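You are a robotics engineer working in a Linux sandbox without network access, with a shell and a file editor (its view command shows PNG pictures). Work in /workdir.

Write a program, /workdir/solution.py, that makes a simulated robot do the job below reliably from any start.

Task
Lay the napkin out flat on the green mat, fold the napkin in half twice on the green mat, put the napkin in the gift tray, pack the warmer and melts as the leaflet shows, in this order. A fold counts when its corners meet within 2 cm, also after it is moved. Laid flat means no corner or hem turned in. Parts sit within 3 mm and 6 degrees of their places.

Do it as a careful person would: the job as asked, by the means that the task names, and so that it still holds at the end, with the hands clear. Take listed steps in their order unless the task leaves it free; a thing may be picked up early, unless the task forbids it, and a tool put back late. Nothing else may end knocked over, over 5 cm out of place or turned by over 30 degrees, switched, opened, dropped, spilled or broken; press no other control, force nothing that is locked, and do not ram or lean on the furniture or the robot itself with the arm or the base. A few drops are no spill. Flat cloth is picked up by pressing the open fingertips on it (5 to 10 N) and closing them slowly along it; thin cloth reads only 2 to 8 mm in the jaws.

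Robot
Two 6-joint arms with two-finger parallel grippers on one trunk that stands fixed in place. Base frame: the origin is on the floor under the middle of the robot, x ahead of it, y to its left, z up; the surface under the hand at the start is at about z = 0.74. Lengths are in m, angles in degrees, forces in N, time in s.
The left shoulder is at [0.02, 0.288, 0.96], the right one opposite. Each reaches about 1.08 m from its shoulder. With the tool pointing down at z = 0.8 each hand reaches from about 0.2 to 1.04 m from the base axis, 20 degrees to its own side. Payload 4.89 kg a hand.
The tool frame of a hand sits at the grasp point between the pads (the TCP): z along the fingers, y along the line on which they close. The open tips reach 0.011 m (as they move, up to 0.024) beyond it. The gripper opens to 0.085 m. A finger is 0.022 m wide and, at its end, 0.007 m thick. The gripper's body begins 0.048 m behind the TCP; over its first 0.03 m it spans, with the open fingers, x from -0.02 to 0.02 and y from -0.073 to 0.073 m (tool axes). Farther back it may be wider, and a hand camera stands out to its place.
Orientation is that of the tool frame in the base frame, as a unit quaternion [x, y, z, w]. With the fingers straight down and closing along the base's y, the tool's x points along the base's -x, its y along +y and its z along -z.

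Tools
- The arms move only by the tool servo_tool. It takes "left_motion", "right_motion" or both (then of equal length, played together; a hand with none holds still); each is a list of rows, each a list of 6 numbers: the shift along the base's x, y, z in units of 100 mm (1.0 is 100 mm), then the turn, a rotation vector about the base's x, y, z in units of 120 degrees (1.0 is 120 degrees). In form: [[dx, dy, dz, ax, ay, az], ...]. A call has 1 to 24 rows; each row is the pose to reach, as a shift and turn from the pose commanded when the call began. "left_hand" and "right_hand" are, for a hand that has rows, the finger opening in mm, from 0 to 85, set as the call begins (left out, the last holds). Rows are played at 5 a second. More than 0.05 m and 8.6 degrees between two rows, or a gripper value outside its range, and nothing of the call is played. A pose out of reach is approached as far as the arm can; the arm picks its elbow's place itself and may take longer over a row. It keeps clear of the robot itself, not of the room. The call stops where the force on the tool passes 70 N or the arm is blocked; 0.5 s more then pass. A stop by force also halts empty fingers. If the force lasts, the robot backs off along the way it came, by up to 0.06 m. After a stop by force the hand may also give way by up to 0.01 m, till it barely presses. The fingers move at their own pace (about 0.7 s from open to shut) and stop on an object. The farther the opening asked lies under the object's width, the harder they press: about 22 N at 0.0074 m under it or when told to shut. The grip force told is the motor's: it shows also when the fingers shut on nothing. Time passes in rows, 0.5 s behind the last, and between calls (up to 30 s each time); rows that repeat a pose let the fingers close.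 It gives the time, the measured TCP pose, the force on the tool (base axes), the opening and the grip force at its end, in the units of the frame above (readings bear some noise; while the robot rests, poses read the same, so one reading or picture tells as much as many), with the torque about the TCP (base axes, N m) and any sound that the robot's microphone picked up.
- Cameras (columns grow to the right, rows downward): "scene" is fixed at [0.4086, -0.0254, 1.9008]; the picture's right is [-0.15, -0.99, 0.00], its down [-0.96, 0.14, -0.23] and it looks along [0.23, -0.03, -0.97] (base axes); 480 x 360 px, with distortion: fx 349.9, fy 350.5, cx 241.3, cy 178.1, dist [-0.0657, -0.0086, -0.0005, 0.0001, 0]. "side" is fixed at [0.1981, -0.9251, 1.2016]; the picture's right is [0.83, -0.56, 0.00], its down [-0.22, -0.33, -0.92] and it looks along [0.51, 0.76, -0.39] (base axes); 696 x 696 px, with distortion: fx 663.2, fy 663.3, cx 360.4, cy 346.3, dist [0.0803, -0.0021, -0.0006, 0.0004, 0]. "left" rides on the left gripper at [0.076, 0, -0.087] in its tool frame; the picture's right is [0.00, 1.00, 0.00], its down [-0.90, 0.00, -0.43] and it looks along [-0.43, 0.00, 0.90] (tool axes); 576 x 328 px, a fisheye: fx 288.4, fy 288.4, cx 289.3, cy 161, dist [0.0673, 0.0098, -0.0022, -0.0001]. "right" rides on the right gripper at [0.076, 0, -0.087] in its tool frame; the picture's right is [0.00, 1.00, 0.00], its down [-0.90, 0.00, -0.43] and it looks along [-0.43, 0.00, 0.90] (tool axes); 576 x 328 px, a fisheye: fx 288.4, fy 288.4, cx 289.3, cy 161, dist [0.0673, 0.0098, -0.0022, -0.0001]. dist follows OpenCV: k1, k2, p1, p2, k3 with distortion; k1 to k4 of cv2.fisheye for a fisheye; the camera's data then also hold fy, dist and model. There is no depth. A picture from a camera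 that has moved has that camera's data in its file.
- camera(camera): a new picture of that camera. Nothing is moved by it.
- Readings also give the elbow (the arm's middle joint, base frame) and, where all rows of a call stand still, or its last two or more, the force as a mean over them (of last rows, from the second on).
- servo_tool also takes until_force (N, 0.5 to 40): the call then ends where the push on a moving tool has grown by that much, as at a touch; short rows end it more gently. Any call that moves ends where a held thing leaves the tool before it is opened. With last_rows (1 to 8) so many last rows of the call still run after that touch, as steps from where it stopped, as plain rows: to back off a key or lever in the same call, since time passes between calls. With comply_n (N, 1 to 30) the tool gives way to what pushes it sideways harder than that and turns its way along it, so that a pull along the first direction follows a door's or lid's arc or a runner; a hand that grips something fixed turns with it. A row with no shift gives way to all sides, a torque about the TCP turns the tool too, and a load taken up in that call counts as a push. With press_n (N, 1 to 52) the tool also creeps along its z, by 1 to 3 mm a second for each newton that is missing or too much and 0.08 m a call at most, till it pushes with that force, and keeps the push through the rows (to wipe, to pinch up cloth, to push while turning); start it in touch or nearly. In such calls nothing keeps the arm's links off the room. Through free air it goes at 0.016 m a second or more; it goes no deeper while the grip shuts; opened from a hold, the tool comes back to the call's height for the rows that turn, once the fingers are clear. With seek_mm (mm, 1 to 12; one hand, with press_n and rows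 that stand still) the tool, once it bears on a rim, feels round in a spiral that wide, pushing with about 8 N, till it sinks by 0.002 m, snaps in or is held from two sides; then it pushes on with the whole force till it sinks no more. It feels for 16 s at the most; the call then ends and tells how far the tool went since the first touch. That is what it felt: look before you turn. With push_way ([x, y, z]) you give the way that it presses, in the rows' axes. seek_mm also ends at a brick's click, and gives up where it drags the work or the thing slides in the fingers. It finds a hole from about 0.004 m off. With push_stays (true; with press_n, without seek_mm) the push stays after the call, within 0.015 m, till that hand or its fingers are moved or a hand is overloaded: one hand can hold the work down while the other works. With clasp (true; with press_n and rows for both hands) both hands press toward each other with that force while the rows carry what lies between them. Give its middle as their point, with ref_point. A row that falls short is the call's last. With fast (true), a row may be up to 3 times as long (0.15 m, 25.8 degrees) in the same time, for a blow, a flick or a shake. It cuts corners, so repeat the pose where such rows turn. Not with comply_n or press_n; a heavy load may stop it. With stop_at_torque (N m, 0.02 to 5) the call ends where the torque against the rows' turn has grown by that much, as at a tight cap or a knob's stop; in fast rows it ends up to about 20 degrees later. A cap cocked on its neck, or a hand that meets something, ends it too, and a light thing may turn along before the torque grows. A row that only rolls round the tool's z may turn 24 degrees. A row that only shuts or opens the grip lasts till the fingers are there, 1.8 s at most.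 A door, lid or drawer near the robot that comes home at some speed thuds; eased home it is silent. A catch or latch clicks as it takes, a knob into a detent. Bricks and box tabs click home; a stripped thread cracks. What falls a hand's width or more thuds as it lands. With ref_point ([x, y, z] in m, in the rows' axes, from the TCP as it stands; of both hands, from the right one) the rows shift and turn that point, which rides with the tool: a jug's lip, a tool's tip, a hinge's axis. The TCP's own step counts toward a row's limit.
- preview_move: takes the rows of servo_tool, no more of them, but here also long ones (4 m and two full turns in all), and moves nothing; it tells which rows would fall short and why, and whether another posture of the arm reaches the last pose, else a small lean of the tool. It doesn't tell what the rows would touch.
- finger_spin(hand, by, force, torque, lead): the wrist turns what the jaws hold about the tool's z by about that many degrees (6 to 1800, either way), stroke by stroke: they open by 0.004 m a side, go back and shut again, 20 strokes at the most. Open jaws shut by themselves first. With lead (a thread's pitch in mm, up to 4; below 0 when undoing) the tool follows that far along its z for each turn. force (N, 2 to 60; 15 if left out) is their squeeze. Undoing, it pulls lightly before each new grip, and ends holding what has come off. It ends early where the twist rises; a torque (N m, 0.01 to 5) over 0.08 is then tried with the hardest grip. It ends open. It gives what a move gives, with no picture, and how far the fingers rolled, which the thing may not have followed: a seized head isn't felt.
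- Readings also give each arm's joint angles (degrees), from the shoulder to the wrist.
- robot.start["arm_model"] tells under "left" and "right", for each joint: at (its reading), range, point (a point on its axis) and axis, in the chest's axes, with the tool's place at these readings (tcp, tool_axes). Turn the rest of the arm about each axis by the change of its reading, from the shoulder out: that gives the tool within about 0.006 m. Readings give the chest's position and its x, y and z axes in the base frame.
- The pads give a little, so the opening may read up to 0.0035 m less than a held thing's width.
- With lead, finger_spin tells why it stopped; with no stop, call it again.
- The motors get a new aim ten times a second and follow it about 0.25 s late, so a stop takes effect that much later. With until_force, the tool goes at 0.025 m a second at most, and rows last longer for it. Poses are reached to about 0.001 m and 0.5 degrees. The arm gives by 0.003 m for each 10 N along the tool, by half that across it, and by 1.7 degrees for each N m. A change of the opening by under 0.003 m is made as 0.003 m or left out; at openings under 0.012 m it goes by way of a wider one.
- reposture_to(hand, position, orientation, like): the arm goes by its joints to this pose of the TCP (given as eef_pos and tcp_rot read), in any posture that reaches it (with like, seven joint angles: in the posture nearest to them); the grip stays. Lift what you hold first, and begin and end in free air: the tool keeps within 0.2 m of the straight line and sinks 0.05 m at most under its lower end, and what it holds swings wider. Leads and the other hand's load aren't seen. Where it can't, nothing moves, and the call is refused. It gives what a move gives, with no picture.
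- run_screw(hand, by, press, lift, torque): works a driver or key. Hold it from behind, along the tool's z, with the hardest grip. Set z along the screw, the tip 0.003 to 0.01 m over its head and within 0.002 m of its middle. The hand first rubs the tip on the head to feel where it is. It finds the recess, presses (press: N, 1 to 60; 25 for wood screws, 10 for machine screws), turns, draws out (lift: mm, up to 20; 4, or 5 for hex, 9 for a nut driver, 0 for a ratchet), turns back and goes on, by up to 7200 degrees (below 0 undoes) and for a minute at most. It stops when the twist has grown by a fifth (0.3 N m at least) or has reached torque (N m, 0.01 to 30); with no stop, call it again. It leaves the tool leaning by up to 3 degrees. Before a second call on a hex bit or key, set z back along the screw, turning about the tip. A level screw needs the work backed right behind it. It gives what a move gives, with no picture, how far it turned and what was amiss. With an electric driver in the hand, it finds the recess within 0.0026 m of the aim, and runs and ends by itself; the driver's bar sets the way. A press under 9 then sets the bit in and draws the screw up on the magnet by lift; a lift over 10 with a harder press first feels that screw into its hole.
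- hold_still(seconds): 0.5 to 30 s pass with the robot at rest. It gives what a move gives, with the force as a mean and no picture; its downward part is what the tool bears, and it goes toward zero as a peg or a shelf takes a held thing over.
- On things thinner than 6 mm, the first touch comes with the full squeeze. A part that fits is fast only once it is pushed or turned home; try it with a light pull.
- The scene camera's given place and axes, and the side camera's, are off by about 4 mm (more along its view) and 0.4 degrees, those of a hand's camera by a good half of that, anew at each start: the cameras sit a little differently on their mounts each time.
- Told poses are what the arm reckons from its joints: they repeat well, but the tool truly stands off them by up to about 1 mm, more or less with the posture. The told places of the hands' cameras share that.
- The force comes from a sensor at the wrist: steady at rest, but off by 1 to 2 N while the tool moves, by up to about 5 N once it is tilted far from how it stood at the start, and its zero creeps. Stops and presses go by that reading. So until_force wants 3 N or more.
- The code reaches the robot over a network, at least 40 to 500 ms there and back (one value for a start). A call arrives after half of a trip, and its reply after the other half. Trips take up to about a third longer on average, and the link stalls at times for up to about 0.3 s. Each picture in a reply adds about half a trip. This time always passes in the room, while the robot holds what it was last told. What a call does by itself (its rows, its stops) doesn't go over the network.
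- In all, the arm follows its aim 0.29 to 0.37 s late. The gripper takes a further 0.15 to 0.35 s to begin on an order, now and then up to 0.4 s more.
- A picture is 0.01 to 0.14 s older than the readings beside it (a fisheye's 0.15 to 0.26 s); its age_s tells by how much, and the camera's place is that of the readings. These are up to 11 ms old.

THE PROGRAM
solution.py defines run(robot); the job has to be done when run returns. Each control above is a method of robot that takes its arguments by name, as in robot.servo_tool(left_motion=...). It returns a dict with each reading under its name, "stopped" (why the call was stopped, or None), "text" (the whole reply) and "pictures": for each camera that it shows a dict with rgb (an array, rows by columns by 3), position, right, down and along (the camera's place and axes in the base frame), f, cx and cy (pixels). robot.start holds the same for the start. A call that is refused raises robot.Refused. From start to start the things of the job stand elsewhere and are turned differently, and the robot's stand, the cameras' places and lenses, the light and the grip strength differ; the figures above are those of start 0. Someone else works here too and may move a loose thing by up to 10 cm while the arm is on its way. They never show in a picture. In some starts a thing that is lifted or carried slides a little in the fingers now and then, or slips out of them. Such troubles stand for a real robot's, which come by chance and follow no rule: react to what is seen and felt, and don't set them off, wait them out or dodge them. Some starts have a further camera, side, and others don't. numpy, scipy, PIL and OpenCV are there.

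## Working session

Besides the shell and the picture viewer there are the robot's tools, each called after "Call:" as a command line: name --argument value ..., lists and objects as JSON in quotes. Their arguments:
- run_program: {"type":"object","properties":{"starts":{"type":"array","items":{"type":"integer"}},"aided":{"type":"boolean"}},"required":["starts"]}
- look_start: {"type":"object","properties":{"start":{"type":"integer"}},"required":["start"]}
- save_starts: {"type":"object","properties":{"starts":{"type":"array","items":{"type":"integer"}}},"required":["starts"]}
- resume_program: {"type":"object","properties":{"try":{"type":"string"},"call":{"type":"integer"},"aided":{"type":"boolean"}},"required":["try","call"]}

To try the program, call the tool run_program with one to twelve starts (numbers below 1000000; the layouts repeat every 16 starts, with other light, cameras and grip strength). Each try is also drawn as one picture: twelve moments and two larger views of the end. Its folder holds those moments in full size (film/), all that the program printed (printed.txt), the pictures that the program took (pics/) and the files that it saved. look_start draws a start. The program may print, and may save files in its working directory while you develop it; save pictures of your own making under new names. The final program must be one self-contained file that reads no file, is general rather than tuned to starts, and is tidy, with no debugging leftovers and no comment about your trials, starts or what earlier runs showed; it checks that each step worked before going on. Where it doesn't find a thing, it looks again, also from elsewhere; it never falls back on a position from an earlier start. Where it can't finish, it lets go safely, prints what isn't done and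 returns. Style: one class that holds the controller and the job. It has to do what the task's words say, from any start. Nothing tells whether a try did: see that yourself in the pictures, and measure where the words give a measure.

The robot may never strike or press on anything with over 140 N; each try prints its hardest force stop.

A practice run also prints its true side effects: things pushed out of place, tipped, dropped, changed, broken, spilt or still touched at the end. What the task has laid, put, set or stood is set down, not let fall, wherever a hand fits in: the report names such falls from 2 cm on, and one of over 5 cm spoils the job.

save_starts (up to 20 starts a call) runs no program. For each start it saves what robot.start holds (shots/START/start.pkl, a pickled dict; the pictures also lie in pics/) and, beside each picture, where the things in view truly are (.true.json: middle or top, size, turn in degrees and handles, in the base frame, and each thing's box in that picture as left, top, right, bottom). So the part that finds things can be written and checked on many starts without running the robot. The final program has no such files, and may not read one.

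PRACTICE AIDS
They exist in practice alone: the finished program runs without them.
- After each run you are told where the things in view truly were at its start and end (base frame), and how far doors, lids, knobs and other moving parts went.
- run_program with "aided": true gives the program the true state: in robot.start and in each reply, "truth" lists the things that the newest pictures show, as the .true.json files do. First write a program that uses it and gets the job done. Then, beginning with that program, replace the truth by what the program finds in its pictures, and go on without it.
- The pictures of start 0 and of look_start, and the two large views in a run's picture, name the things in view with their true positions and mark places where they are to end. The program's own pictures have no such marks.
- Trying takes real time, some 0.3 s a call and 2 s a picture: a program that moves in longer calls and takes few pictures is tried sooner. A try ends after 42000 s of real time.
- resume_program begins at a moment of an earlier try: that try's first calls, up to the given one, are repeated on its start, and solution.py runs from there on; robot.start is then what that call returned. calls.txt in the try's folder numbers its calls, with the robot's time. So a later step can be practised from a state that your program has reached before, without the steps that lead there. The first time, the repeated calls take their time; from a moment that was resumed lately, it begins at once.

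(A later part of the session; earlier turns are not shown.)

```bash
cd /workdir && cat src/x_common.py src/run24.py src/run7.py src/run8.py; sed -n 1,200p src/run26.py
```

```text
def reach(w): return 0.0245-0.057*(0.9954-np.sqrt(1-(w/114-0.096)**2))
def tn(c,text,cam='scene'):
    c.look(cam); c.note(text)
def tc(c): return np.array(c.true('napkin')['own_corners'])[:,:2]
def pair(c,mid,up,line,span,pitch,lean=(0,0),ahead=TIP,yaws=None):
    """hands on a line that runs from the left hand to the right one"""
    out={}
    for h,s,way,p in (('left',-1,line,pitch[0]),('right',1,line+180,pitch[1])):
        now=c.pose(h)[3] if yaws is None else yaws[h]
        out[h]=c.aim(h,mid+s*span/2*unit(line),TABLE+up+0.011*abs(np.sin(np.radians(p))),now+wrap(way-now,180),p*unit(way)+lean,ahead)
    return out
def shift(c,v,dz=0.0,**k):
    row=[[*(v*10).tolist(),dz*10,0,0,0]]
    return c.call('servo_tool',left_motion=row,right_motion=row,**k)
def scoop(c,a,b,inward,deep,gap,tilt,pitch,yaws,force=4,steps=1):
    """a, b: points of the fold for left and right; inward: way into the cloth"""
    line=heading(b-a); span=norm(b-a); w=(deep+gap)*1000; u=unit(inward); mid=(a+b)/2+(deep-gap)/2*u
    c.go({h:[c.raised(h,0.84),p] for h,p in pair(c,mid,0.05,line,span,pitch,tilt*u,yaws=yaws).items()},grip=dict.fromkeys(HANDS,w))
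    c.go(pair(c,mid,0.005,line,span,pitch,tilt*u),0.15); c.bear_down(HANDS,force); c.shots()
    if steps>1:
        shift(c,u*(w-16)/2000,left_hand=16.0,right_hand=16.0,press_n=force); w=16; c.shots()
    shift(c,u*(w/2000-0.002),left_hand=0.0,right_hand=0.0,press_n=force); c.shots(); c.note('scooped')
def scoop2(c,a,b,inward,deep,gap,tilt,pitch,yaws,force=4,mid_w=36,more=5):
    line=heading(b-a); span=norm(b-a); w=(deep+gap)*1000; u=unit(inward); mid=(a+b)/2+(deep-gap)/2*u
    c.go({h:[c.raised(h,0.84),p] for h,p in pair(c,mid,0.05,line,span,pitch,tilt*u,yaws=yaws).items()},grip=dict.fromkeys(HANDS,w))
    c.go(pair(c,mid,0.004+reach(w)-TIP,line,span,pitch,tilt*u),0.15); c.bear_down(HANDS,force); c.shots()
    shift(c,u*(w-mid_w)/2000,left_hand=float(mid_w),right_hand=float(mid_w),press_n=force); c.shots(); c.note('half')
    row=[[*(u*(mid_w/2000-0.004)*10).tolist(),0,more*u[1]/120,-more*u[0]/120,0]]
    c.call('servo_tool',left_motion=row,right_motion=row,left_hand=0.0,right_hand=0.0,press_n=force); c.shots(); c.note('scooped')
def gather(c,hands,w,force=3.2,step=4.5):
    c.bear_down(hands,force)
    for o in np.linspace(w,13,int(round((w-13)/step))+1)[1:]: c.stay(hands,grip=o,press_n=force)
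    c.stay(hands,grip=0,press_n=force)
def smooth(c,hands,w,way,force=3.2,steps=4):
    """open under press while the inner finger stays put"""
    c.bear_down(hands,force)
    for o in np.linspace(14,w,steps):
        a={}
        for h in hands:
            a[h+'_motion']=[[*(unit(way)*(o/1000-c.width(h))*5).tolist(),0,0,0,0]]; a[h+'_hand']=float(o)
        c.call('servo_tool',press_n=force,**a)
def tipat(c,h,xy,up,way,pitch=0.0,w=0.0):
    now=c.pose(h)[3]
    return c.aim(h,xy,TABLE+up+0.011*abs(np.sin(np.radians(pitch))),now+wrap(way-now,180),pitch*unit(way),reach(w) if w else TIP)
def probe(c,poses):
    a={}
    for h,p in poses.items():
        o=c.pose(h); a[h+'_motion']=[[*((p[:3]-o[:3])*10).tolist(),*((c.attitude(p)*c.attitude(o).inv()).as_rotvec(degrees=True)/120).tolist()]]
    try: return c.robot.preview_move(**a)['text'][:200]
    except Exception as e: return repr(e)
def plough(c,edges,inward,deep,stack,pitch,yaws,force=5,gap=0.008,step=0.007):
    """edges: hand -> point of the edge"""
    u=unit(inward)
    def geo(h,w,lift):
        th=np.arcsin(min(lift/(w+0.007),0.2)); p=pitch[h]
        return c.aim(h,edges[h]+(deep-w/2)*u,TABLE+(w/2+0.007)*np.sin(th)+0.011*abs(np.sin(np.radians(p))),yaws[h],np.degrees(th)*u+p*unit(yaws[h]),reach(w*1000))
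    w0=deep+gap; P={h:geo(h,w0,stack+0.0005) for h in edges}; up=lambda z: np.array([0,0,z,0,0,0])
    if c.go({h:[c.raised(h,0.84),P[h]+up(0.04)] for h in edges},grip=dict.fromkeys(edges,w0*1000)): return False
    c.go({h:P[h]+up(0.002) for h in edges},0.15); c.bear_down(edges,force)
    ws=list(np.linspace(w0,0.013,int(round((w0-0.013)/step))+1)[1:])+[0.004]
    for k,w in enumerate(ws):
        a={}
        for h in edges:
            Q=geo(h,w,stack+0.0005+0.0002*k)
            a[h+'_motion']=[[*((Q[:3]-P[h][:3])*10).tolist(),*((c.attitude(Q)*c.attitude(P[h]).inv()).as_rotvec(degrees=True)/120).tolist()]]; a[h+'_hand']=float(w*1000*(w>0.01)); P[h]=Q
        c.call('servo_tool',press_n=force,**a)
        if k==1: c.look('left'); c.note('half')
    c.shots(); c.note('ploughed')
    return True
def run(robot):
    c=Dev(robot); c.fits=[]; j=start_no(); c.CAP=5400
    c.FOLD_INSET=(0.033,0.044)[j%2]; c.DEEP,c.TILT=((0.056,2.4),(0.076,1.9))[j//2%2]
    c.w('VAR',c.FOLD_INSET,c.DEEP)
    try: c.work()
    except TimeoutError: print('cap')
def run(robot):
    c=Dev(robot)
    c.mat=np.array([0.648,0.148]); Y={'left':-90,'right':90}; P=(0,16); DEEP=0.034
    cloth=c.see_cloth(c.look('left')); c.note('fold1',cloth); K=np.array([k['tip'] for k in c.corners(cloth)])
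    u=unit(heading(K[1]-K[0]))
    scoop(c,K[0]+0.016*u,K[1]-0.018*u,heading(u)+90,DEEP,0.008,3,P,Y,5)
    F,span,line=c.grip_middle(),c.span(),heading(u); inset=(c.grip_point('left')[:2]-K[0])@u
    at=lambda x,up,ln=-90: pair(c,F+(x,0),up,ln,span,P)
    c.carry([at(0.01,0.025,line),at(0.03,0.06,line)],0.12); c.shots(); c.note('lifted')
    if min(c.width(h) for h in HANDS)<0.0005: return
    c.carry([at(0.06,0.2),at(0.02,0.33),at(0,0.335)],0.2); c.note('hang',side=True)
    c.carry([at(0.01,0.31),at(0.09,0.283),at(0.15,0.235),at(0.3,0.1)],0.16); c.note('laid',side=True)
    c.carry([at(0.25,0.115),at(0.17,0.11),at(0.12,0.085)],0.16)
    tips={}
    for h,way in (('left',-45),('right',45)):
        cl=c.see_cloth(c.look(h)); o=cl['outline']; tips[h]=o[np.argmin(o@unit(way))]; c.note('tail',cl,[tips[h]])
    c.w('tips',[np.round((t-c.mat)*1000).tolist() for t in tips.values()])
    line=heading(tips['right']-tips['left']); G=tips['left']+(inset+span/2+0.002)*unit(line)+0.027*unit(line+90)
    c.carry([pair(c,G+(0.02,0),0.045,line,span,P),pair(c,G,0.013,line,span,P)],0.1); c.shots(); c.note('down')
    c.let_go(HANDS,44); c.shots(); c.note('released')
    cloth=c.survey(); c.note('fold2',cloth); K=np.array([k['tip'] for k in c.corners(cloth)])
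    c.w('K',np.round((K-c.mat)*1000).tolist())
    u=unit(heading(K[1]-K[0]))
    scoop(c,K[0]+0.018*u,K[1]-0.018*u,heading(u)+90,0.038,0.008,4,P,Y,5)
    start,span,line=c.grip_middle(),c.span(),heading(u); bay=c.on_mat(-0.113,-0.355)
    at=lambda o,al,up,ln=-90: pair(c,o-(al,0),up,ln,span,P)
    c.carry([at(start,-0.01,0.025,line),at(start,-0.04,0.06,line)],0.12); c.shots(); c.note('lifted')
    c.carry([at(start,-0.08,0.14),at(start,-0.09,0.21),at(bay,-0.13,0.21)],0.16); c.note('hang',side=True)
    c.carry([at(bay,-0.13,0.16),at(bay,-0.06,0.13),at(bay,0.012,0.07),at(bay,0.047,0.032)],0.12); c.note('in',side=True)
    c.let_go(HANDS,44); c.shots()
    c.go({'left':c.park('left'),'right':c.aim('right',c.on_mat(-0.14,-0.355),0.98)},grip={'right':85}); c.look('right'); c.note('end',side=True)
def run(robot):
    c=Dev(robot)
    c.mat=np.array([0.648,0.148]); Y={'left':-90,'right':90}; P=(0,22); DEEP=0.034
    cloth=c.see_cloth(c.look('left')); c.note('fold1',cloth); K=np.array([k['tip'] for k in c.corners(cloth)])
    u=unit(heading(K[1]-K[0]))
    scoop(c,K[0]+0.034*u,K[1]-0.018*u,heading(u)+90,DEEP,0.008,3,P,Y,5)
    F,span,line=c.grip_middle(),c.span(),heading(u); inset=(c.grip_point('left')[:2]-K[0])@u
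    at=lambda x,up,ln=-90,lean=0: pair(c,F+(x,0),up,ln,span,P,(lean,0))
    c.carry([at(0.01,0.025,line),at(0.03,0.06,line)],0.12); c.shots(); c.note('lifted')
    if min(c.width(h) for h in HANDS)<0.0005: return
    c.carry([at(0.06,0.2),at(0.02,0.33),at(0,0.335)],0.2); c.note('hang')
    c.carry([at(0.01,0.31),at(0.09,0.283),at(0.15,0.235),at(0.29,0.11,lean=25)],0.16)
    c.carry([at(0.25,0.115,lean=20),at(0.17,0.11,lean=20),at(0.12,0.085,lean=20)],0.16)
    tips={}
    for h,way in (('left',-45),('right',45)):
        cl=c.see_cloth(c.look(h)); o=cl['outline']; tips[h]=o[np.argmin(o@unit(way))]; c.note('tail',cl,[tips[h]])
    c.w('tips',[np.round((t-c.mat)*1000).tolist() for t in tips.values()])
    line=heading(tips['right']-tips['left']); G=tips['left']+(inset+span/2-0.002)*unit(line)+0.024*unit(line+90)
    c.carry([pair(c,G+(0.02,0),0.045,line,span,P,(20,0)),pair(c,G,0.016,line,span,P,(20,0))],0.1); c.shots(); c.note('down')
    c.stay(HANDS,grip=30); c.carry([pair(c,G-(0.03,0),0.07,line,span,P,(10,0))]); c.shots(); c.note('released')
    cloth=c.survey(); c.note('fold2',cloth); K=np.array([k['tip'] for k in c.corners(cloth)])
    c.w('K',np.round((K-c.mat)*1000).tolist())
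    u=unit(heading(K[2]-K[3])); P=(8,8)
    scoop(c,K[3]+0.018*u,K[2]-0.018*u,heading(u)-90,0.028,0.008,5,P,Y,4)
    start,span,line=c.grip_middle(),c.span(),heading(u); bay=c.on_mat(-0.113,-0.355)
    at=lambda o,al,up,ln=-90: pair(c,o+(al,0),up,ln,span,P)
    c.carry([at(start,-0.03,0.07,line),at(start,-0.08,0.15),at(start,-0.09,0.2)],0.16); c.note('hang',side=True)
    for k in range(3):
        span+=0.003; c.carry([at(start,-0.09,0.2)]); c.note(f'taut {c.tension():.1f} {c.span():.4f}',side=True)
        if c.tension()>1.5: break
    c.carry([at(bay,-0.135,0.21),at(bay,-0.135,0.17),at(bay,-0.05,0.135),at(bay,0.025,0.07),at(bay,0.06,0.034)],0.14); c.note('in',side=True)
    c.let_go(HANDS,30)
    c.go({'left':c.park('left'),'right':c.aim('right',c.on_mat(-0.14,-0.355),0.98)},grip={'right':85}); c.look('right'); c.note('end',side=True)
def setup(robot):
    c=Dev(robot); c.fits=[]; c.mat=np.array([0.748,0.296]); c.tray=state_at([0.6816,-0.056,0.0])
    c.camera_errors={'right':np.array([-2.0,-1.8,1.9,3.2,-6.3,-2.3])/1000,'left':np.array([0.8,1.8,-1.2,-0.5,-1.8,-2.8])/1000}
    return c
def run_no(): 
    b=os.path.basename(os.getcwd())[:3]
    return int(b) if b.isdigit() else 0
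def fold2(c,cloth,H=0.05,d0=0.078,d1=0.03,PL=25,PL2=20,PR=10,W=0.05,UP0=0.0055,GAP=0.013,stow=False):
    K=c.corners(cloth); hems={'left':[K[0],K[3]],'right':[K[1],K[2]]}
    def ends(): return [np.mean([k['tip'] for k in hems[h]],0) for h in HANDS]
    Q,P=ends(); line=heading(P-Q); u=unit(line)
    L=lambda xy,up,p,w=0.0: c.fingers('left',xy,up,line,p*u,w)
    R=lambda xy,up,p,w=0.0: c.fingers('right',xy,up,line+180,-p*u,w)
    c.go({'left':[c.raised('left',0.86),L(Q,0.075,10,W)],'right':[c.raised('right',0.86),R(P-0.016*u,0.075,PR,0.038)]},grip={'left':1000*W,'right':38})
    for h in HANDS:
        seen=c.see_cloth(c.look(h)); hems[h]=[c.corner_near(seen,k['tip'],k['inward'],0.025) or k for k in hems[h]]
    Q,P=ends(); line=heading(P-Q); u=unit(line); c.note('tips '+str([np.round((k['tip']-c.mat)*1000).astype(int).tolist() for h in HANDS for k in hems[h]]))
    G=P-0.016*u; r=0.147; Q=G-r*u
    c.go({'right':R(G,0.004,PR,0.038)},0.15); c.bear_down(['right'],6); c.stay(['right'],grip=0,press_n=6); c.empty(['right'])
    c.note(f"pinched {c.width('right')}")
    up=lambda h: R(Q+(np.sqrt(r*r-(h+0.004)**2)-0.002)*u,h,PR*(1-h/H))
    c.go({'right':[up(H/2),up(H)]},0.1)
    S=Q+d0*u
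    c.go({'left':[L(S-0.02*u,0.035,PL,W),L(S,UP0,PL,W)]},0.12); c.look('left'); c.note('astride')
    c.go({'left':L(S,UP0,PL,GAP)},grip={'left':1000*GAP}); c.stay(['left'],2); c.look('left'); c.note('narrowed')
    c.go({'left':L(Q+d1*u,UP0,PL2,GAP)},0.05); c.look('left'); c.note('slid')
    c.stay(['left'],grip=0); c.empty(['left']); c.look('left'); c.note(f"gripped {c.width('left')}",side=True)
    a,b=c.grip_point('left'),c.grip_point('right'); span=norm(a-b); c.w('span',span)
    def at(m,up,way,wide,pl=5,pr=13):
        return c.side_by_side(m,up,way,wide,apart=(pl,pr))
    m=(a+b)[:2]/2
    if not c.carry([at(m,0.065,line,span,10,8),at(m,0.19,line,span)],0.12): c.w('LOST')
    goal=np.array([c.mat[0]-0.1,c.mat[1]-0.14]); hang=goal+(0,0.215)
    way=lambda m: max(-180,c.facing('left',m+(0.065,0.0))-WRIST_TURN+2)
    span=c.tauten(lambda w: at(m,0.19,line,w),span,span+0.012,0.002) or span
    c.look('left'); c.note(f'up {c.tension():.1f} {span:.3f}')
    if not c.carry([at(m+(hang-m)*f,0.19,line+(way(hang)-line)*f,span) for f in (0.25,0.5,0.75,1)],0.15): c.w('LOST')
    c.note(f'hang {c.tension():.1f} {span:.3f}',side=True)
    if not c.carry([at(goal+(0,y),z,way(goal+(0,y)),span) for y,z in ((0.205,0.16),(0.135,0.135),(0.09,0.1),(0.0,0.011))],0.14): c.w('LOST')
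    c.look('left'); c.note('laid')
    c.stay(HANDS,grip=30)
    c.go({h:[c.pose(h)+0.03*UP,c.raised(h,0.86)] for h in HANDS},0.15); c.shots(); c.note('clear',side=True)
def stow2(c,cloth,deep=0.026,gap=0.012,tilt=2.0,span=0.136):
    ends=np.array([k['tip'] for k in c.corners(cloth)[1:3]]); w=deep+gap; apart=(13,5.5)
    def at(up):
        line=heading(ends[1]-ends[0])
        return c.side_by_side(ends.mean(0)+(w/2-gap)*unit(line+90),up,line,span,tilt,w,apart)
    if c.go({h:[c.raised(h,0.9),p+0.1*UP,p] for h,p in at(0.05).items()},grip=dict.fromkeys(HANDS,1000*w)): return False
    ends=c.ends_seen(ends,heading(ends[1]-ends[0])+90)
    if ends is None or c.go(at(0.003),0.15): return False
    c.bear_down(HANDS,3); c.look('right'); c.note('pinned')
    for o in (0.016,0.0): c.with_inner_fingers_still(o,press_n=3)
    c.empty(HANDS); c.note(f"swept {c.width('left')} {c.width('right')}",shot=True)
    start,span,line=c.grip_middle(),c.span(),heading(ends[1]-ends[0]); square=np.degrees(c.tray[5])
    def over_bay(left,up): return c.side_by_side(c.on_tray(BAY+0.004,left),up,square,span,apart=apart)
    end=deep-NAPKIN/4-0.008
    if not c.carry([c.side_by_side(start-0.02*unit(line+90),0.012,line,span,apart=apart),over_bay(0.145,0.054),over_bay(0.06,0.054)],0.1): return False
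    c.note('over',side=True)
    if not c.carry([over_bay(end+0.02,0.036),over_bay(end,0.026)],0.08): return False
    c.note('landed',side=True,shot=True)
    c.with_inner_fingers_still(0.026)
    c.go({h:c.pose(h)+0.09*UP for h in HANDS},0.12); c.note('left in bay',shot=True,side=True)
def run(robot):
    c=setup(robot)
    cloth=c.see_cloth(c.look('left')); c.note('SEEN 1',cloth)
    v=[{},dict(H=0.065,d0=0.066,W=0.046,GAP=0.017)][run_no()%2]; c.w('VAR',v)
    fold2(c,cloth,**v)
    C=np.array(c.true('napkin')['own_corners'])
    if norm(C[:,None]-C).max()>0.024: return
    cloth=c.survey(); c.describe(cloth,2 if c.is_folded(cloth,2,0.0) else None)
    stow2(c,cloth)
```

```bash
cd /workdir && ls runs | tr '\n' ' '; echo; for r in 018 019; do d=$(ls -d runs/${r}*| head -1); echo $d; grep -E " N[0-9]+ | tips | K " $d/log.txt | cut -c1-190; done; cat sh.py | head -40; cat tipcrop.py
```

```text
002_start0 003_start0 003_start1 003_start10 003_start14 003_start3 003_start8 004_start0 004_start1 004_start11 004_start12 004_start15 004_start2 004_start3 004_start4 004_start5 004_start6 004_start7 004_start9 005_start1 006_start1 007_start1 008_start0 008_start1 008_start12 008_start13 008_start14 008_start2 008_start3 008_start4 008_start5 008_start6 008_start7 008_start8 009_start1 010_start1 011_start0 011_start1 011_start10 011_start11 011_start2 011_start3 011_start4 011_start5 011_start6 011_start7 011_start8 011_start9 012_start8 013_start8 014_start8 015_start8 016_start8 017_start8 018_start8 019_start8 020_start8 021_start8 022_start8 023_start8 024_start8 025_start8 026_start8 027_start1 028_start0 028_start12 028_start2 028_start5 029_start1 029_start11 029_start14 029_start15 029_start18 029_start21 029_start4 029_start6 029_start7 029_start9 030_start8 031_start1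 031_start4 031_start5 032_start12 032_start3 033_start32 033_start33 033_start34 033_start35 033_start36 033_start37 033_start38 033_start39 033_start40 033_start43 033_start45 033_start46 034_start52 034_start53 034_start54 034_start55 034_start56 034_start57 034_start58 034_start59 034_start60 034_start61 034_start62 034_start63 035_start0 035_start1 035_start12 035_start3 035_start4 035_start5 036_start18 036_start22 036_start34 036_start38 036_start50 036_start54 037_start64 037_start65 037_start66 037_start67 037_start68 037_start69 037_start70 037_start71 037_start72 037_start73 037_start74 037_start75 038_start70 039_start70 040_start70 041_start70 042_start70 043_start70 044_start8 
runs/018_start8
[2s c112.4] N1 fold1 area 0.0576 TRUE open 0.5 top 0.753 [[-188, 52, 4], [144, 52, 1], [142, 59, 1], [-188, 56, 5]]
[86s c125.1] N2 scooped  TRUE open 0.46 top 0.76 [[-159, 51, 5], [146, 52, 1], [145, 59, 1], [-159, 54, 9]]
[114s c127.5] N3 lifted  TRUE open 0.42 top 0.814 [[-129, 52, 59], [146, 52, 1], [145, 59, 1], [-129, 55, 63]]
[145s c130.9] N4 hang  TRUE open 0.06 top 1.092 [[-157, 50, 338], [-154, 46, 24], [-146, 54, 29], [-158, 53, 342]]
[186s c134.9] N5 laid  TRUE open 0.39 top 0.858 [[143, 50, 103], [-112, 42, 2], [-104, 51, 1], [143, 54, 107]]
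[217s c137.6] N6 tail area 0.0109 TRUE open 0.25 top 0.843 [[-37, 51, 88], [-113, 42, 2], [-104, 51, 1], [-37, 54, 92]]
[222s c137.6] N7 tail area 0.0176 TRUE open 0.25 top 0.843 [[-37, 51, 88], [-113, 42, 2], [-104, 51, 1], [-37, 54, 92]]
[222s c137.6] tips [[-113.0, 44.0], [-106.0, -114.0]]
[256s c140.4] N8 down  TRUE open 0.25 top 0.77 [[-86, 42, 15], [-112, 43, 2], [-103, 51, 1], [-86, 45, 20]]
[277s c144.3] N9 released  TRUE open 0.25 top 0.759 [[-109, 40, 12], [-112, 43, 1], [-103, 51, 1], [-108, 45, 14]]
[286s c148.5] N10 fold2 area 0.0297 TRUE open 0.25 top 0.759 [[-109, 40, 12], [-112, 43, 1], [-103, 51, 1], [-108, 45, 14]]
[286s c148.5] K [[-116.0, 41.0], [-107.0, -118.0], [60.0, -115.0], [49.0, 53.0]]
[388s c160.1] N11 scooped  TRUE open 0.23 top 0.77 [[-80, 33, 23], [-80, 43, 2], [-99, 47, 1], [-83, 43, 30]]
[424s c162.5] N12 lifted  TRUE open 0.24 top 0.823 [[-39, 34, 75], [-46, 39, 49], [-93, 50, 1], [-41, 43, 83]]
[485s c167.5] N13 hang  TRUE open 0.16 top 0.977 [[17, -286, 230], [10, -280, 203], [-2, -205, 1], [16, -276, 237]]
[540s c171.3] N14 in  TRUE open 0.3 top 0.799 [[-161, -286, 52], [-165, -281, 23], [-5, -211, 4], [-162, -277, 59]]
[588s c179.1] N15 end  TRUE open 0.33 top 0.794 [[-187, -282, 26], [-175, -280, 19], [-6, -210, 5], [-187, -275, 27]]
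runs/019_start8
[2s c112.4] N1 fold1 area 0.0576 TRUE open 0.5 top 0.753 [[-188, 52, 4], [144, 52, 1], [142, 59, 1], [-188, 56, 5]]
[103s c124.1] N2 scooped  TRUE open 0.46 top 0.766 [[-168, 47, 1], [140, 55, 1], [138, 62, 1], [-169, 48, 14]]
[134s c126.5] N3 lifted  TRUE open 0.41 top 0.822 [[-130, 50, 56], [140, 55, 1], [137, 63, 1], [-136, 49, 70]]
[167s c129.8] N4 hang  TRUE open 0.41 top 0.822 [[-130, 50, 56], [140, 55, 1], [137, 63, 1], [-136, 49, 70]]
[233s c135.6] N5 tail area 0.0180 TRUE open 0.27 top 0.847 [[-37, 51, 82], [-118, 39, 1], [-93, 77, 1], [-49, 49, 94]]
[238s c135.6] N6 tail area 0.0207 TRUE open 0.27 top 0.847 [[-37, 51, 82], [-118, 39, 1], [-93, 77, 1], [-49, 49, 94]]
[238s c135.6] tips [[-95.0, 75.0], [-107.0, -102.0]]
[277s c138.7] N7 down  TRUE open 0.27 top 0.779 [[-71, 73, 14], [-119, 38, 1], [-94, 77, 1], [-83, 72, 26]]
[307s c142.4] N8 released  TRUE open 0.27 top 0.765 [[-83, 74, 2], [-119, 38, 1], [-94, 77, 1], [-91, 77, 4]]
[318s c146.8] N9 fold2 area 0.0316 TRUE open 0.27 top 0.765 [[-83, 74, 2], [-119, 38, 1], [-94, 77, 1], [-91, 77, 4]]
[318s c146.8] K [[-95.0, 77.0], [-113.0, -103.0], [50.0, -102.0], [62.0, 66.0]]
[384s c155.9] N10 scooped  TRUE open 0.25 top 0.765 [[-84, 81, 3], [-123, 41, 1], [-98, 80, 1], [-89, 82, 5]]
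[431s c159.1] N11 hang  TRUE open 0.07 top 0.958 [[-58, 53, 66], [-62, 18, 31], [-57, 68, 49], [-65, 63, 69]]
[451s c160.5] N12 taut 1.6 0.1334  TRUE open 0.07 top 0.96 [[-61, 53, 68], [-65, 17, 33], [-59, 67, 51], [-69, 64, 71]]
[560s c167.7] N13 in  TRUE open 0.25 top 0.795 [[-179, -282, 20], [-212, -315, 19], [-194, -269, 19], [-179, -272, 25]]
[601s c174.7] N14 end  TRUE open 0.28 top 0.781 [[-179, -282, 20], [-212, -315, 19], [-194, -269, 19], [-178, -272, 24]]
import sys,re,cv2,numpy as np,pk,solution as S
# sh.py OUT run size cols half_side half_hand notes... : crops of all pictures taken just before the listed notes (numbers)
out,d,size,cols,hs,hh=sys.argv[1],sys.argv[2],int(sys.argv[3]),int(sys.argv[4]),float(sys.argv[5]),float(sys.argv[6]); want=sys.argv[7:]
looks=pk.looks(d); ims=[]; last={}; got={}
for l in open(d+'/log.txt'):
    m=re.search(r'look (\w+) (\d+)',l)
    if m: last[m.group(1)[0:2]]=int(m.group(2))
    m=re.match(r'\[\d+s c[\d.]+\] N(\d+) (\S+)',l)
    if m: got[m.group(1)]=(m.group(2),dict(last))
for w in want:
    k=re.match(r'\d+',w).group(); name,last=got[k]
    for cam in w[len(k):] or 'lrs':
        f,t=looks[last[{'l':'le','r':'ri','s':'si','c':'sc'}[cam]]-1]; p=pk.load(f); rgb=p['rgb'][...,::-1].copy()
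        n=pk.things(t).get('napkin'); C=np.array(n['own_corners']) if n else np.zeros((0,3))
        if cam in 'sc':
            P=np.array(n['centre']) if n else np.array(t['left'][0][:3]); u=S.project(p,P); h=hs*p['f']/np.linalg.norm(P-p['position'])
        else: u=np.array([289,164]); h=hh
        s=size/2/h; im=cv2.warpAffine(rgb,np.array([[s,0,size/2-s*u[0]],[0,s,size/2-s*u[1]]]),(size,size),flags=cv2.INTER_CUBIC)
        for j,c in enumerate(S.project(p,C) if n else []):
            q=np.clip((c-u)*s+size/2,-999,9999).astype(int); cv2.circle(im,tuple(q.tolist()),2,(255,255,0),-1); cv2.putText(im,'abcd'[j],(int(q[0])+3,int(q[1])-2),0,0.4,(255,0,0),1)
        cv2.putText(im,f'{k} {name} {cam}',(2,14),0,0.5,(0,255,255),1); ims.append(im)
while len(ims)%cols: ims.append(ims[0]*0)
cv2.imwrite(out,np.vstack([np.hstack(ims[k:k+cols]) for k in range(0,len(ims),cols)]))
import sys,glob,cv2,numpy as np
# tipcrop.py OUT run [first] : lower middle of hand pictures, one row a hand
out,d=sys.argv[1],sys.argv[2]; first=int(sys.argv[3]) if len(sys.argv)>3 else 0; n=int(sys.argv[4]) if len(sys.argv)>4 else 5; rows=[]
for h in ('left','right'):
    fs=[f for f in sorted(glob.glob(f'{d}/pics/*_{h}.png')) if int(f.split('/')[-1][:3])>=first][:n]
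    ims=[]
    for f in fs:
        im=cv2.resize(cv2.imread(f)[98:,174:404],(380,380),interpolation=cv2.INTER_CUBIC); cv2.putText(im,f.split('/')[-1][:-4],(2,14),0,0.5,(0,255,255),1); ims.append(im)
    while len(ims)<n: ims.append(np.zeros((380,380,3),np.uint8))
    rows.append(np.hstack(ims))
cv2.imwrite(out,np.vstack(rows))
```

Call:
save_starts --starts '[0]'

```text
shots/0: start.pkl, pics/000_scene.true.json, pics/000_right.true.json, pics/000_left.true.json, pics/000_side.true.json
```

```bash
cd /workdir && cat fq.py; python3 fq.py runs/037; cat st.py | head -30; python3 st.py runs/037 | cut -c1-260
```

```text
import re,glob,sys,numpy as np,ast
# fq.py RUN : accuracy by stage, corners in layer order
for d in sorted(glob.glob(sys.argv[1]+'_*')):
    L=open(d+'/log.txt').read().split('\n'); print('==',d[-7:],L[0].split('VAR')[-1]); line=''; order=None; swept=0
    for l in L:
        m=re.match(r'\[\d+s c([\d.]+)\] N\d+ (.*?) ?(area [\d.]+)? ?TRUE open (\S+) top (\S+) (\[\[.*\]\])',l)
        if not m: continue
        t=m.group(2); C=np.array(ast.literal_eval(m.group(6))); D=np.linalg.norm(C[:,None]-C,axis=-1); D2=np.linalg.norm((C[:,None]-C)[...,:2],axis=-1)
        f=lambda C:''.join('(%d,%d,%d)'%tuple(c) for c in C)
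        if t.startswith('SEEN 0'):
            i=np.argsort(C[:,0]); n=i[:2][np.argsort(C[i[:2],1])]; fa=i[2:][np.argsort(C[i[2:],1])]; order=[fa[0],fa[1],n[1],n[0]]
            print('  flat',m.group(4),f(C[order]),[int(D2[order[k],order[(k+1)%4]]) for k in range(4)])
        elif order is None: continue
        elif t.startswith('SEEN 1'): print('  f1',f(C[order]),int(D[order[0],order[1]]),int(D[order[2],order[3]])); swept=0
        elif t.startswith('swept') and D.max()>150: print('   sw',t[6:],f(C[order[2:]]))
        elif t.startswith('SEEN 2') and not swept: print('  f2',f(C[order]),f'{D.max():.0f}/{D2.max():.0f}'); swept=1
        elif t.startswith(('swept','swung','landed','unpl','stowed')): print(f'   {t[:4]} {D.max():.0f}/{D2.max():.0f}',f(C[order]) if t.startswith('stowed') and 'not' not in t else '',end='\n' if t.startswith('stowed') else '')
== start64  0.033 0.056
  flat 0.96 (120,-154,1)(116,179,1)(-211,185,4)(-209,-144,10) [333, 327, 329, 329]
  f1 (148,44,1)(141,51,1)(-188,51,7)(-186,42,1) 9 11
  f1 (148,44,1)(141,51,1)(-188,51,7)(-186,42,1) 9 11
  f1 (148,44,1)(141,51,1)(-188,51,7)(-186,42,1) 9 11
   sw 0.0036 0.0028 (-156,24,21)(-152,30,15)
  f2 (158,30,1)(152,37,1)(176,26,9)(146,39,10) 33/33
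   swep 33/33    swun 33/33 == start65  0.044 0.056
  flat 0.97 (111,-165,7)(125,159,1)(-208,177,8)(-219,-151,9) [324, 333, 328, 330]
  f1 (148,37,1)(140,50,4)(-192,49,7)(-186,49,1) 15 8
   sw 0.0023 0.0023 (-167,36,9)(-161,38,3)
  f2 (147,40,1)(140,51,2)(151,41,21)(138,43,12) 24/15
   swep 24/16    swun 25/18    land 27/22    unpl 26/22    stow 26/22 (-193,-274,19)(-199,-289,21)(-182,-275,35)(-186,-289,32)
== start66  0.033 0.076
  flat 0.98 (124,-145,3)(127,185,1)(-209,189,1)(-208,-145,7) [330, 336, 334, 332]
  f1 (143,46,1)(142,53,1)(-194,53,3)(-191,48,1) 7 6
   sw 0.0029 0.0021 (-157,39,6)(-157,35,1)
  f2 (131,46,1)(126,56,2)(144,47,14)(133,41,8) 23/20
   swep 25/21    swun 24/24    land 28/24    unpl 27/24    stow 27/24 (-177,-268,19)(-185,-273,19)(-174,-255,36)(-183,-277,31)
== start67  0.044 0.076
== start68  0.033 0.056
== start69  0.044 0.056
  flat 0.96 (118,-137,5)(120,192,2)(-194,191,1)(-213,-138,1) [329, 314, 329, 331]
  f1 (134,16,1)(133,23,3)(-193,12,7)(-200,10,5) 7 7
   sw 0.0027 0.0032 (-177,4,15)(-183,1,9)
  f2 (131,17,1)(129,24,1)(128,25,16)(130,21,16) 17/9
   swep 19/8    swun 21/9    land 32/25    unpl 32/25    stow 32/25 (-179,-267,19)(-189,-289,21)(-181,-292,39)(-178,-289,40)
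== start70  0.033 0.076
  flat 0.97 (124,-162,1)(125,169,1)(-207,182,5)(-209,-149,4) [331, 332, 331, 333]
  f1 (150,14,2)(138,21,1)(-193,23,4)(-187,21,1) 13 7
   sw 0.0023 0.0032 (-159,7,23)(-165,12,1)
  f2 (139,26,1)(127,31,2)(149,21,3)(128,21,17) 25/24
   swep 29/26    swun 34/30    land 35/33    unpl 35/33    stow 35/33 (-196,-274,19)(-199,-290,19)(-189,-261,23)(-195,-293,36)
== start71  0.044 0.076
  flat 0.97 (154,-160,1)(179,163,1)(-151,195,4)(-177,-136,1) [323, 331, 332, 331]
  f1 (143,41,7)(139,52,6)(-194,54,4)(-189,51,1) 11 6
   sw 0.0024 0.0032 (-174,48,14)(-169,40,1)
  f2 (135,40,3)(131,51,1)(148,46,4)(118,36,22) 36/32
   swep 35/30    swun 34/31    land 31/28    unpl 33/28    stow 33/28 (-194,-281,20)(-201,-284,19)(-199,-269,24)(-190,-296,40)
== start72  0.033 0.056
  flat 0.97 (161,-151,16)(157,174,3)(-178,162,1)(-164,-170,6) [325, 335, 332, 325]
  f1 (139,42,1)(141,49,7)(-194,52,3)(-195,45,1) 9 7
   sw 0.0027 0.0087 (-154,39,40)(-158,31,11)
  f2 (150,39,1)(152,46,1)(155,42,5)(136,31,18) 28/22
   swep 28/22    swun 30/26    land 29/24    unpl 30/25    stow 30/25 (-182,-273,19)(-185,-274,19)(-184,-273,23)(-181,-298,35)
== start73  0.044 0.056
  flat 0.97 (129,-154,10)(125,171,1)(-204,178,13)(-201,-154,2) [325, 329, 332, 330]
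  f1 (147,15,1)(137,21,1)(-195,22,10)(-189,19,2) 11 10
   sw 0.0027 0.0036 (-172,2,9)(-171,6,1)
  f2 (132,14,1)(122,20,1)(152,6,5)(134,14,13) 33/33
   swep 33/33    swun 35/34    land 35/34    unpl 38/37    stow 38/37 (-194,-268,19)(-195,-284,19)(-173,-254,25)(-187,-282,31)
== start74  0.033 0.076
  flat 0.97 (129,-132,3)(118,203,1)(-208,192,14)(-205,-138,5) [335, 326, 330, 334]
  f1 (139,51,1)(139,53,1)(-189,49,18)(-193,48,3) 2 15
   sw 0.0033 0.0026 (-170,37,18)(-164,44,0)
  f2 (145,40,1)(145,41,2)(164,28,5)(156,23,17) 26/23
   swep 26/24    swun 19/15    land 17/12    unpl 17/16    stow 17/16 (-183,-270,19)(-183,-271,20)(-176,-262,32)(-183,-276,35)
== start75  0.044 0.076
  flat 0.97 (114,-131,28)(120,187,3)(-212,179,1)(-206,-154,9) [318, 332, 333, 320]
  f1 (113,5,1)(140,52,13)(-194,51,3)(-191,48,1) 55 4
   sw 0.0024 0.0024 (-181,24,12)(-158,31,9)
  f2 (108,12,1)(135,48,2)(161,36,11)(147,31,11) 59/58
   swep 59/59    swun 58/56    land 30/28    unpl 30/29    stow 30/29 (-184,-270,19)(-191,-276,23)(-178,-250,32)(-180,-271,36)
import re,glob,sys,numpy as np,ast
for d in sorted(glob.glob(sys.argv[1]+'_start*')):
    print('==',d); out=[]
    for l in open(d+'/log.txt'):
        m=re.match(r'\[\d+s c([\d.]+)\] (N\d+|VAR|SHORT|hem|\s+TEXT) ?(.*)',l)
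        if not m: continue
        t,k,r=m.groups(); t=int(float(t))
        if k=='VAR': out.append(r); continue
        if k=='hem': out.append('hem'+r[0]); continue
        if 'TEXT' in k:
            if 'left the' in r or 'force' in r or 'block' in r: out.append('!!'+r[15:60])
            continue
        if k=='SHORT': continue
        w=r.split()
        if w[0]=='SEEN': out.append(f'\n  {t} {k} S{w[1]}'+(' '+' '.join(w[2:6]) if w[1]=='None' else ''))
        elif w[0]=='trail': out.append(w[1])
        elif w[0] in('corner',): out.append(w[1])
        elif w[0] in ('abandon','lifted','opened','stroked','hang','tips','ends'): out.append(w[0])
        elif w[0]=='swept': out.append(f'swept({float(w[1])*1000:.1f},{float(w[2])*1000:.1f})')
        elif w[0].startswith('stowed'): out.append(r[:34])
    print(' '.join(out))
== runs/037_start64
0.033 0.056 
  47 N1 SNone 5.3 2.9 6.2 6.6 L=0.327 L=0.438 d=0.303 hang 
  162 N8 SNone 5.6 1.7 2.8 5.6 L=0.444 d=0.296 hang 
  244 N13 SNone 5.6 5.6 5.6 4.8 L=0.435 d=0.273 hang 
  346 N18 SNone 0.3 0.7 1.4 0.3 hem0 hang 
  376 N20 S0 tips hang 
  408 N23 S1 ends abandon 
  417 N26 S1 ends abandon 
  427 N29 S1 ends swept(3.6,2.8) lifted ends ends opened stroked 
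  459 N37 S2 ends swept(5.9,3.6)
== runs/037_start65
0.044 0.056 
  53 N1 SNone 0.8 6.0 2.2 2.2 L=0.324 L=0.426 d=0.299 hang 
  191 N8 S0 tips hang 
  222 N11 S1 ends swept(2.3,2.3) lifted ends ends opened stroked 
  258 N19 S2 ends swept(10.4,3.2) stowed [190. 187.] 0.099  TRUE ope !!11 (right hand): the force on the tool change !!11 (right hand): the force on the tool change !!12 (right hand): the force on the tool change !!12 (right hand): the force on the tool change
== runs/037_start66
0.033 0.076 
  48 N1 SNone 3.3 7.4 4.3 6.0 L=0.375 L=0.424 d=0.304 hang 
  170 N8 S0 tips hang 
  198 N11 S1 ends swept(2.9,2.1) lifted ends ends opened stroked 
  230 N19 S2 ends swept(4.4,9.6) stowed [169. 182.] 0.105  TRUE ope !!12 (right hand): the force on the tool change !!12 (right hand): the force on the tool change !!11 (right hand): the force on the tool change !!9 (right hand): the force on the tool changed 
== runs/037_start67
0.044 0.076 
  46 N1 SNone 3.1 2.0 1.3 2.6 L=0.358 L=0.399 L=0.409 d=0.270 hang 
  195 N10 SNone 0.7 0.3 0.3 0.5 hem0 hang 
  224 N12 SNone 0.6 0.4 0.2 0.5 hem0 hang 
  257 N14 SNone 0.6 0.4 0.3 0.5 hem1 abandon 
  295 N16 SNone 0.6 0.3 0.2 0.4 hem3 abandon 
  333 N18 SNone 0.5 0.2 0.2 0.2 L=0.398 !!10 (left hand): the held thing left the tool; abandon 
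  403 N23 SNone 5.6 5.6 2.8 4.8 L=0.281 L=0.441 d=0.272 !!4 (right hand): the held thing left the tool; abandon
== runs/037_start68
0.033 0.056 
  53 N1 SNone 4.6 1.4 5.9 3.9 L=0.342 L=0.404 d=0.300 hang 
  193 N8 SNone 1.0 0.1 0.5 0.8 hem1 !!12 (left hand): the held thing left the tool; abandon !!17 (right hand): the arm was blocked; the com 
  230 N10 SNone 2.1 2.9 4.8 4.3 L=0.414 d=0.271 hang 
  329 N15 SNone 0.7 1.1 0.3 0.6 hem1 !!11 (right hand): the held thing left the tool abandon 
  365 N17 SNone 4.6 8.9 5.6 5.6 L=0.414 d=0.265 hang 
  480 N22 SNone 0.5 0.7 0.4 0.3 hem0
== runs/037_start69
0.044 0.056 
  62 N1 SNone 3.3 5.2 1.7 1.6 L=0.381 abandon 
  131 N6 SNone 1.6 2.2 2.5 5.6 L=0.414 d=0.292 hang 
  235 N11 S0 tips hang 
  268 N14 S1 ends swept(2.7,3.2) lifted ends ends opened stroked 
  318 N22 S2 ends swept(4.0,7.2) stowed [161. 175.] 0.098  TRUE ope !!12 (right hand): the force on the tool change !!11 (right hand): the force on the tool change !!11 (right hand): the force on the tool change !!11 (right hand): the force on the tool change 
== runs/037_start70
0.033 0.076 
  47 N1 SNone 2.0 6.0 1.7 2.5 L=0.338 L=0.435 d=0.297 hang 
  160 N8 S0 tips hang 
  187 N11 S1 ends swept(2.3,3.2) lifted ends ends opened stroked 
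  219 N19 S2 ends swept(6.7,8.7) stowed [176. 163.] 0.098  TRUE ope !!12 (right hand): the force on the tool change !!12 (right hand): the force on the tool change !!11 (right hand): the force on the tool change !!9 (right hand): the force on the tool changed 
== runs/037_start71
0.044 0.076 
  48 N1 SNone 3.9 2.0 0.8 4.1 L=0.404 d=0.270 hang 
  134 N6 SNone 1.2 0.4 0.6 1.9 hem1 hang 
  190 N8 S0 tips hang 
  219 N11 S1 ends swept(2.4,3.2) lifted ends ends opened stroked 
  253 N19 S2 ends swept(7.7,9.9) stowed [182. 168.] 0.107  TRUE ope !!8 (right hand): the force on the tool changed !!9 (right hand): the force on the tool changed !!12 (right hand): the force on the tool change !!12 (right hand): the force on the tool change 
== runs/037_start72
0.033 0.056 
  50 N1 SNone 1.7 1.0 1.4 2.2 L=0.410 d=0.254 hang 
  144 N6 SNone 0.8 0.4 0.1 0.4 hem1 hang 
  198 N8 S0 tips hang 
  222 N11 S1 ends swept(2.7,8.7) lifted ends ends opened stroked 
  258 N19 S2 ends swept(9.1,8.4) stowed [169. 178.] 0.096  TRUE ope !!11 (right hand): the force on the tool change !!11 (right hand): the force on the tool change !!12 (right hand): the force on the tool change !!11 (right hand): the force on the tool change 
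== runs/037_start73
0.044 0.056 
  50 N1 SNone 6.1 16.3 2.6 3.2 L=0.352 L=0.411 d=0.297 hang 
  176 N8 S0 tips hang 
  206 N11 S1 ends swept(2.7,3.6) lifted ends ends opened stroked 
  242 N19 S2 ends swept(8.8,7.1) stowed [181. 180.] 0.107  TRUE ope !!12 (right hand): the force on the tool change !!11 (right hand): the force on the tool change !!11 (right hand): the force on the tool change !!11 (right hand): the force on the tool change 
== runs/037_start74
0.033 0.076 
  46 N1 SNone 7.6 3.9 2.5 2.6 L=0.412 d=0.280 hang 
  122 N6 SNone 1.1 0.6 0.4 0.2 hem2 abandon 
  162 N8 SNone 0.9 0.4 0.2 0.6 hem1 hang 
  190 N10 SNone 0.2 0.3 0.5 1.3 hem0 hang 
  234 N12 SNone 0.1 0.4 0.6 1.0 hem3 hang 
  268 N14 S0 tips hang 
  293 N17 S1 ends swept(3.3,2.6) lifted ends ends opened stroked 
  322 N25 S2 ends swept(11.6,7.9) stowed [172. 186.] 0.107  TRUE ope !!11 (right hand): the force on the tool change !!11 (right hand): the force on the tool change !!12 (right hand): the force on the tool change !!11 (right hand): the force on the tool change
== runs/037_start75
0.044 0.076 
  50 N1 SNone 5.4 2.5 2.7 1.8 L=0.393 L=0.408 d=0.294 hang 
  173 N8 S0 tips hang 
  204 N11 S1 ends swept(2.4,2.4) lifted ends ends opened stroked 
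  236 N19 S2 ends swept(9.6,9.2) stowed [157. 181.] 0.106  TRUE ope !!12 (right hand): the force on the tool change !!12 (right hand): the force on the tool change !!6 (right hand): the held thing left the tool; !!11 (right hand): the force on the tool change 
```

```bash
cd /workdir && cat ik.py fake.py t7.py; grep -n "def finger_reach" -A8 src/*.py | head -20; grep -n "^UP\|^BAY" src/*.py; grep -n "def on_tray" -A6 src/*.py; grep -n "def find_tray" -A32 src/f_pack.py src/e_parts_vision.py | cut -d- -f3- | head -60
```

```text
import pickle,numpy as np,solution as S
from scipy.spatial.transform import Rotation as R
from scipy.optimize import least_squares
st=pickle.load(open('/workdir/shots/0/start.pkl','rb')); IDX=[0,1,3,4,5,6]
def fk(h,q):
    m=st['arm_model'][h]; r=R.identity(); t=np.zeros(3); pts=[]
    for i,a in zip(IDX,q):
        p=r.apply(m['point'][i])+t; ax=r.apply(m['axis'][i]); pts.append(p+[0,0,0.96])
        d=R.from_rotvec(ax/np.linalg.norm(ax)*(a-m['at'][i]),degrees=True); t=d.apply(t-p)+p; r=d*r
    return r.apply(m['tcp'])+t+[0,0,0.96], r*R.from_matrix(np.array(m['tool_axes']).T), np.array(pts)
def home(h): return np.array(st['arm_model'][h]['at'])[IDX]
def ik(h,pose,q0):
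    A=S.GiftPacker.attitude(pose)
    def f(q):
        p,r,_=fk(h,q); return np.r_[(p-pose[:3])*100,(r*A.inv()).as_rotvec()*20]
    s=least_squares(f,q0); return s.x,np.linalg.norm(s.fun[:3])*10
MATS=[(.698,.098),(.798,.148),(.748,.148),(.648,.098),(.748,.298),(.798,.248),(.648,.148),(.598,.248),(.698,.248)]
if __name__=='__main__':
    c=S.GiftPacker.__new__(S.GiftPacker)
    for M in MATS:
        y=M[1]+np.interp(M[1],[0.15,0.25],[-0.1,-0.13])+0.155; print(M)
        for yaws in ((5,165),(5,-165)):
            q=home('left'); q,_=ik('left',c.placed((M[0]-0.15,y),0.76,yaws[0],(0,-30),0.02),q); out=[]
            for f in np.linspace(0,1,9):
                pose=c.placed((M[0]-0.15+0.25*f,y),0.75+0.1*np.sin(np.pi*f),yaws[0]+f*(yaws[1]-yaws[0]),(0,-60),0.02)
                q,e=ik('left',pose,q)
                if f in (0,0.5,1): out.append(f'{np.round(q).astype(int).tolist()} e{e:.0f}')
            print('  ',yaws,*out)
"""Kinematic stand-in for the robot, to catch plain errors before a slow run."""
import numpy as np,geo,copy
from scipy.spatial.transform import Rotation as R
class Fake:
    class Refused(Exception): pass
    def __init__(s,i,pics):
        s.start=geo.start(i); s.start['truth']=list(geo.truth(i).values()); s.n={k:copy.deepcopy(v) for k,v in s.start.items() if k!='pictures'}; s.n['text']='clock'; s.n['stopped']=None; s.pics=pics
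    def servo_tool(s,**a):
        n=s.n=copy.deepcopy(s.n)
        for h in ('left','right'):
            if h+'_motion' in a:
                m=np.array(a[h+'_motion']); assert len(m)<=24
                d=np.diff(np.vstack([np.zeros(6),m]),axis=0); r=R.from_rotvec(np.vstack([np.zeros(6),m])[:,3:]*120,degrees=True)
                assert np.linalg.norm(d[:,:3],axis=1).max()<=0.5+1e-6,d; assert np.degrees((r[1:]*r[:-1].inv()).magnitude()).max()<=8.6
                n[h+'_eef_pos']=list(np.array(n[h+'_eef_pos'])+m[-1,:3]/10); n[h+'_tcp_rot']=list((r[-1]*R.from_quat(n[h+'_tcp_rot'])).as_quat())
                n[h+'_joint angles'][-1]+=m[-1,3:]@R.from_quat(n[h+'_tcp_rot']).apply([0,0,-120])
                if h+'_hand' in a: n[h+'_width']=max(a[h+'_hand']/1000,0.002)
                n[h+'_ft_force']=[0,0,a.get('press_n',0)]
        n['clock']=round(n['clock']+0.2*len(m)+0.7,1); return n
    def camera(s,camera): return dict(s.n,pictures={camera:s.pics(s,camera)})
def render(s,cam,poly,M):
    import cv2
    if cam not in ('left','right'): return s.start['pictures'][cam]
    p=dict(s.start['pictures'][cam]); r=R.from_quat(s.n[cam+'_tcp_rot'])
    p['position']=np.array(s.n[cam+'_eef_pos'])+r.apply([0.076,0,-0.087]); p['right']=r.apply([0,1,0]); p['down']=r.apply([-0.903,0,-0.43]); p['along']=r.apply([-0.43,0,0.903])
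    v,u=np.mgrid[:328,:576]; a,b=(u-p['cx'])/p['f'],(v-p['cy'])/p['f']; rd=np.hypot(a,b)+1e-9; t=rd.copy()
    for _ in range(5): t=rd/np.polyval([*p['dist'][::-1],1],t*t)
    d=(np.sin(t)*a/rd)[...,None]*p['right']+(np.sin(t)*b/rd)[...,None]*p['down']+np.cos(t)[...,None]*p['along']
    P=p['position'][:2]+d[...,:2]*((0.742-p['position'][2])/np.minimum(d[...,2],-1e-3))[...,None]-M
    im=np.full((328,576,3),170,np.uint8); im[np.abs(P).max(-1)<0.22]=(110,165,100)
    poly=np.array(poly); E=np.roll(poly,-1,0)-poly
    ins=np.min([(P-q)@np.array([-e[1],e[0]]) for q,e in zip(poly,E)],0)>0
    im[ins]=(225,120,60); p['rgb']=im; return p
def load(f):
    import json,cv2
    p=json.load(open(f+'.json')); p={k:(np.array(v) if isinstance(v,list) else v) for k,v in p.items()}; p['rgb']=cv2.imread(f+'.png')[...,::-1].copy(); return p
import sys,os,numpy as np,fake,importlib.util
sp=importlib.util.spec_from_file_location('s','/workdir/solution.py'); S=importlib.util.module_from_spec(sp); sp.loader.exec_module(S)
os.makedirs('/tmp/f',exist_ok=True)
M=np.array([.648,.148]); poly=[[-.19,.02],[-.19,-.142],[.145,-.142],[.145,.02]]
P2=[[-.195,.025],[-.195,-.14],[-.03,-.14],[-.03,.025]]
f=fake.Fake(8,lambda s,cam: fake.render(s,cam,P2 if os.path.exists('/tmp/f/log.txt') and 'clear' in open('/tmp/f/log.txt').read() else poly,M)); os.chdir('/tmp/f')
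o=f.servo_tool
def st(**a):
    n=o(**a)
    for h in S.HANDS:
        if h+'_hand' in a: n[h+'_grasp_force']=20*(a[h+'_hand']<1)
    f.last=n
    return n
f.servo_tool=st
c=S.Dev(f); c.mat=M; c.survey(); f.start=dict(f.last,pictures=f.start['pictures'])
S.run(f)
src/a2_parts.py:43:def finger_reach(opening):
src/a2_parts.py-44-    """How far the fingertips stand beyond the TCP."""
src/a2_parts.py-45-    return 0.057 * np.sqrt(1 - (opening / 0.114 - 0.096) ** 2) - 0.0322
src/a2_parts.py-46-
src/a2_parts.py-47-
src/a2_parts.py-48-def hand_boxes(opening):
src/a2_parts.py-49-    """Points on boxes, in the tool frame: three round each finger, one round the body, one round the camera."""
src/a2_parts.py-50-    half, tip = opening / 2, finger_reach(opening)
src/a2_parts.py-51-    boxes = [((-x, x), side * (half + np.array(y)), z) for side in (-1, 1) for x, y, z in (
src/a2_parts.py:5:BAY = -0.047           # from the tray's middle to that of its bay, along x
src/a2_parts.py:6:UP = np.array([0, 0, 1.0, 0, 0, 0])
src/e_parts_vision.py:3:    def on_tray(self, x, y):
src/e_parts_vision.py-4-        return self.tray[:2] + Rotation.from_rotvec(self.tray[3:6]).apply([x, y, 0.0])[:2]
src/e_parts_vision.py-5-
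src/e_parts_vision.py-6-    def spot_tray(self, pic):
src/e_parts_vision.py-7-        """The state of the tray: the oblong that is warmer in colour than all around it."""
src/e_parts_vision.py-8-        cell = 0.002
src/e_parts_vision.py-9-        xy = grid(self.mat + (-0.06, -0.42), 0.36, 0.4, cell)
src/f_pack.py:25:    def find_tray(self):
        """Find the tray from above, then fix its place from close by."""
        for pic in self.overviews():
            tray = self.spot_tray(pic)
            if tray is not None:
                self.tray = tray
                self.spot_loose(pic, self.on_tray(0.0, -0.25), (0.2, 0.17))
                if self.fit_sockets("right"):
                    return True
        return False

    def spot_loose(self, pic, centre, half):
        spots = {name: self.spot(name, pic, centre, half) for name in PARTS if name not in self.packed}
        self.loose.update({name: spot for name, spot in spots.items() if spot is not None})
        return spots

    def fit_sockets(self, hand):
        """Look at the free sockets. This tells the tray's place and, the first time, how the hand's camera sits."""
        first = hand not in self.camera_errors
        stands = [(0.03, 0.0, 1.03, 0), (0.1, -0.02, 0.87, -85), (0.085, 0.0, 0.85, 0), (0.1, 0.0, 0.87, 85)]
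        pics = [self.view(self.on_tray(x, y), z, yaw, hand) for x, y, z, yaw in (stands if first else [(0.09, 0.0, 0.9, 0)])]
        shape = sockets(name for name in list(PARTS)[1:] if name not in self.packed)
        spread = [0.01, 0.01, 0, 0, 0, 0.05 * (len(shape.rims) > 1)] + first * [0.003, 0.003, 0.003, 0.005, 0.005, 0.005]
        state, share = shape.fit(pics, shape.snap(pics, self.tray, 0.012), spread, (6, 4, 2.5, 1.5))
        self.w("calib", hand, np.round(state * 1000, 1).tolist(), share)
        if share < 0.55:
            return False
        self.tray = state_at(state[:3], state[3:6])
        self.camera_errors.setdefault(hand, state[6:])
        return True

    def leads(self, name):
        """Places at which a part may be: where it was last, then what views from above show."""
```

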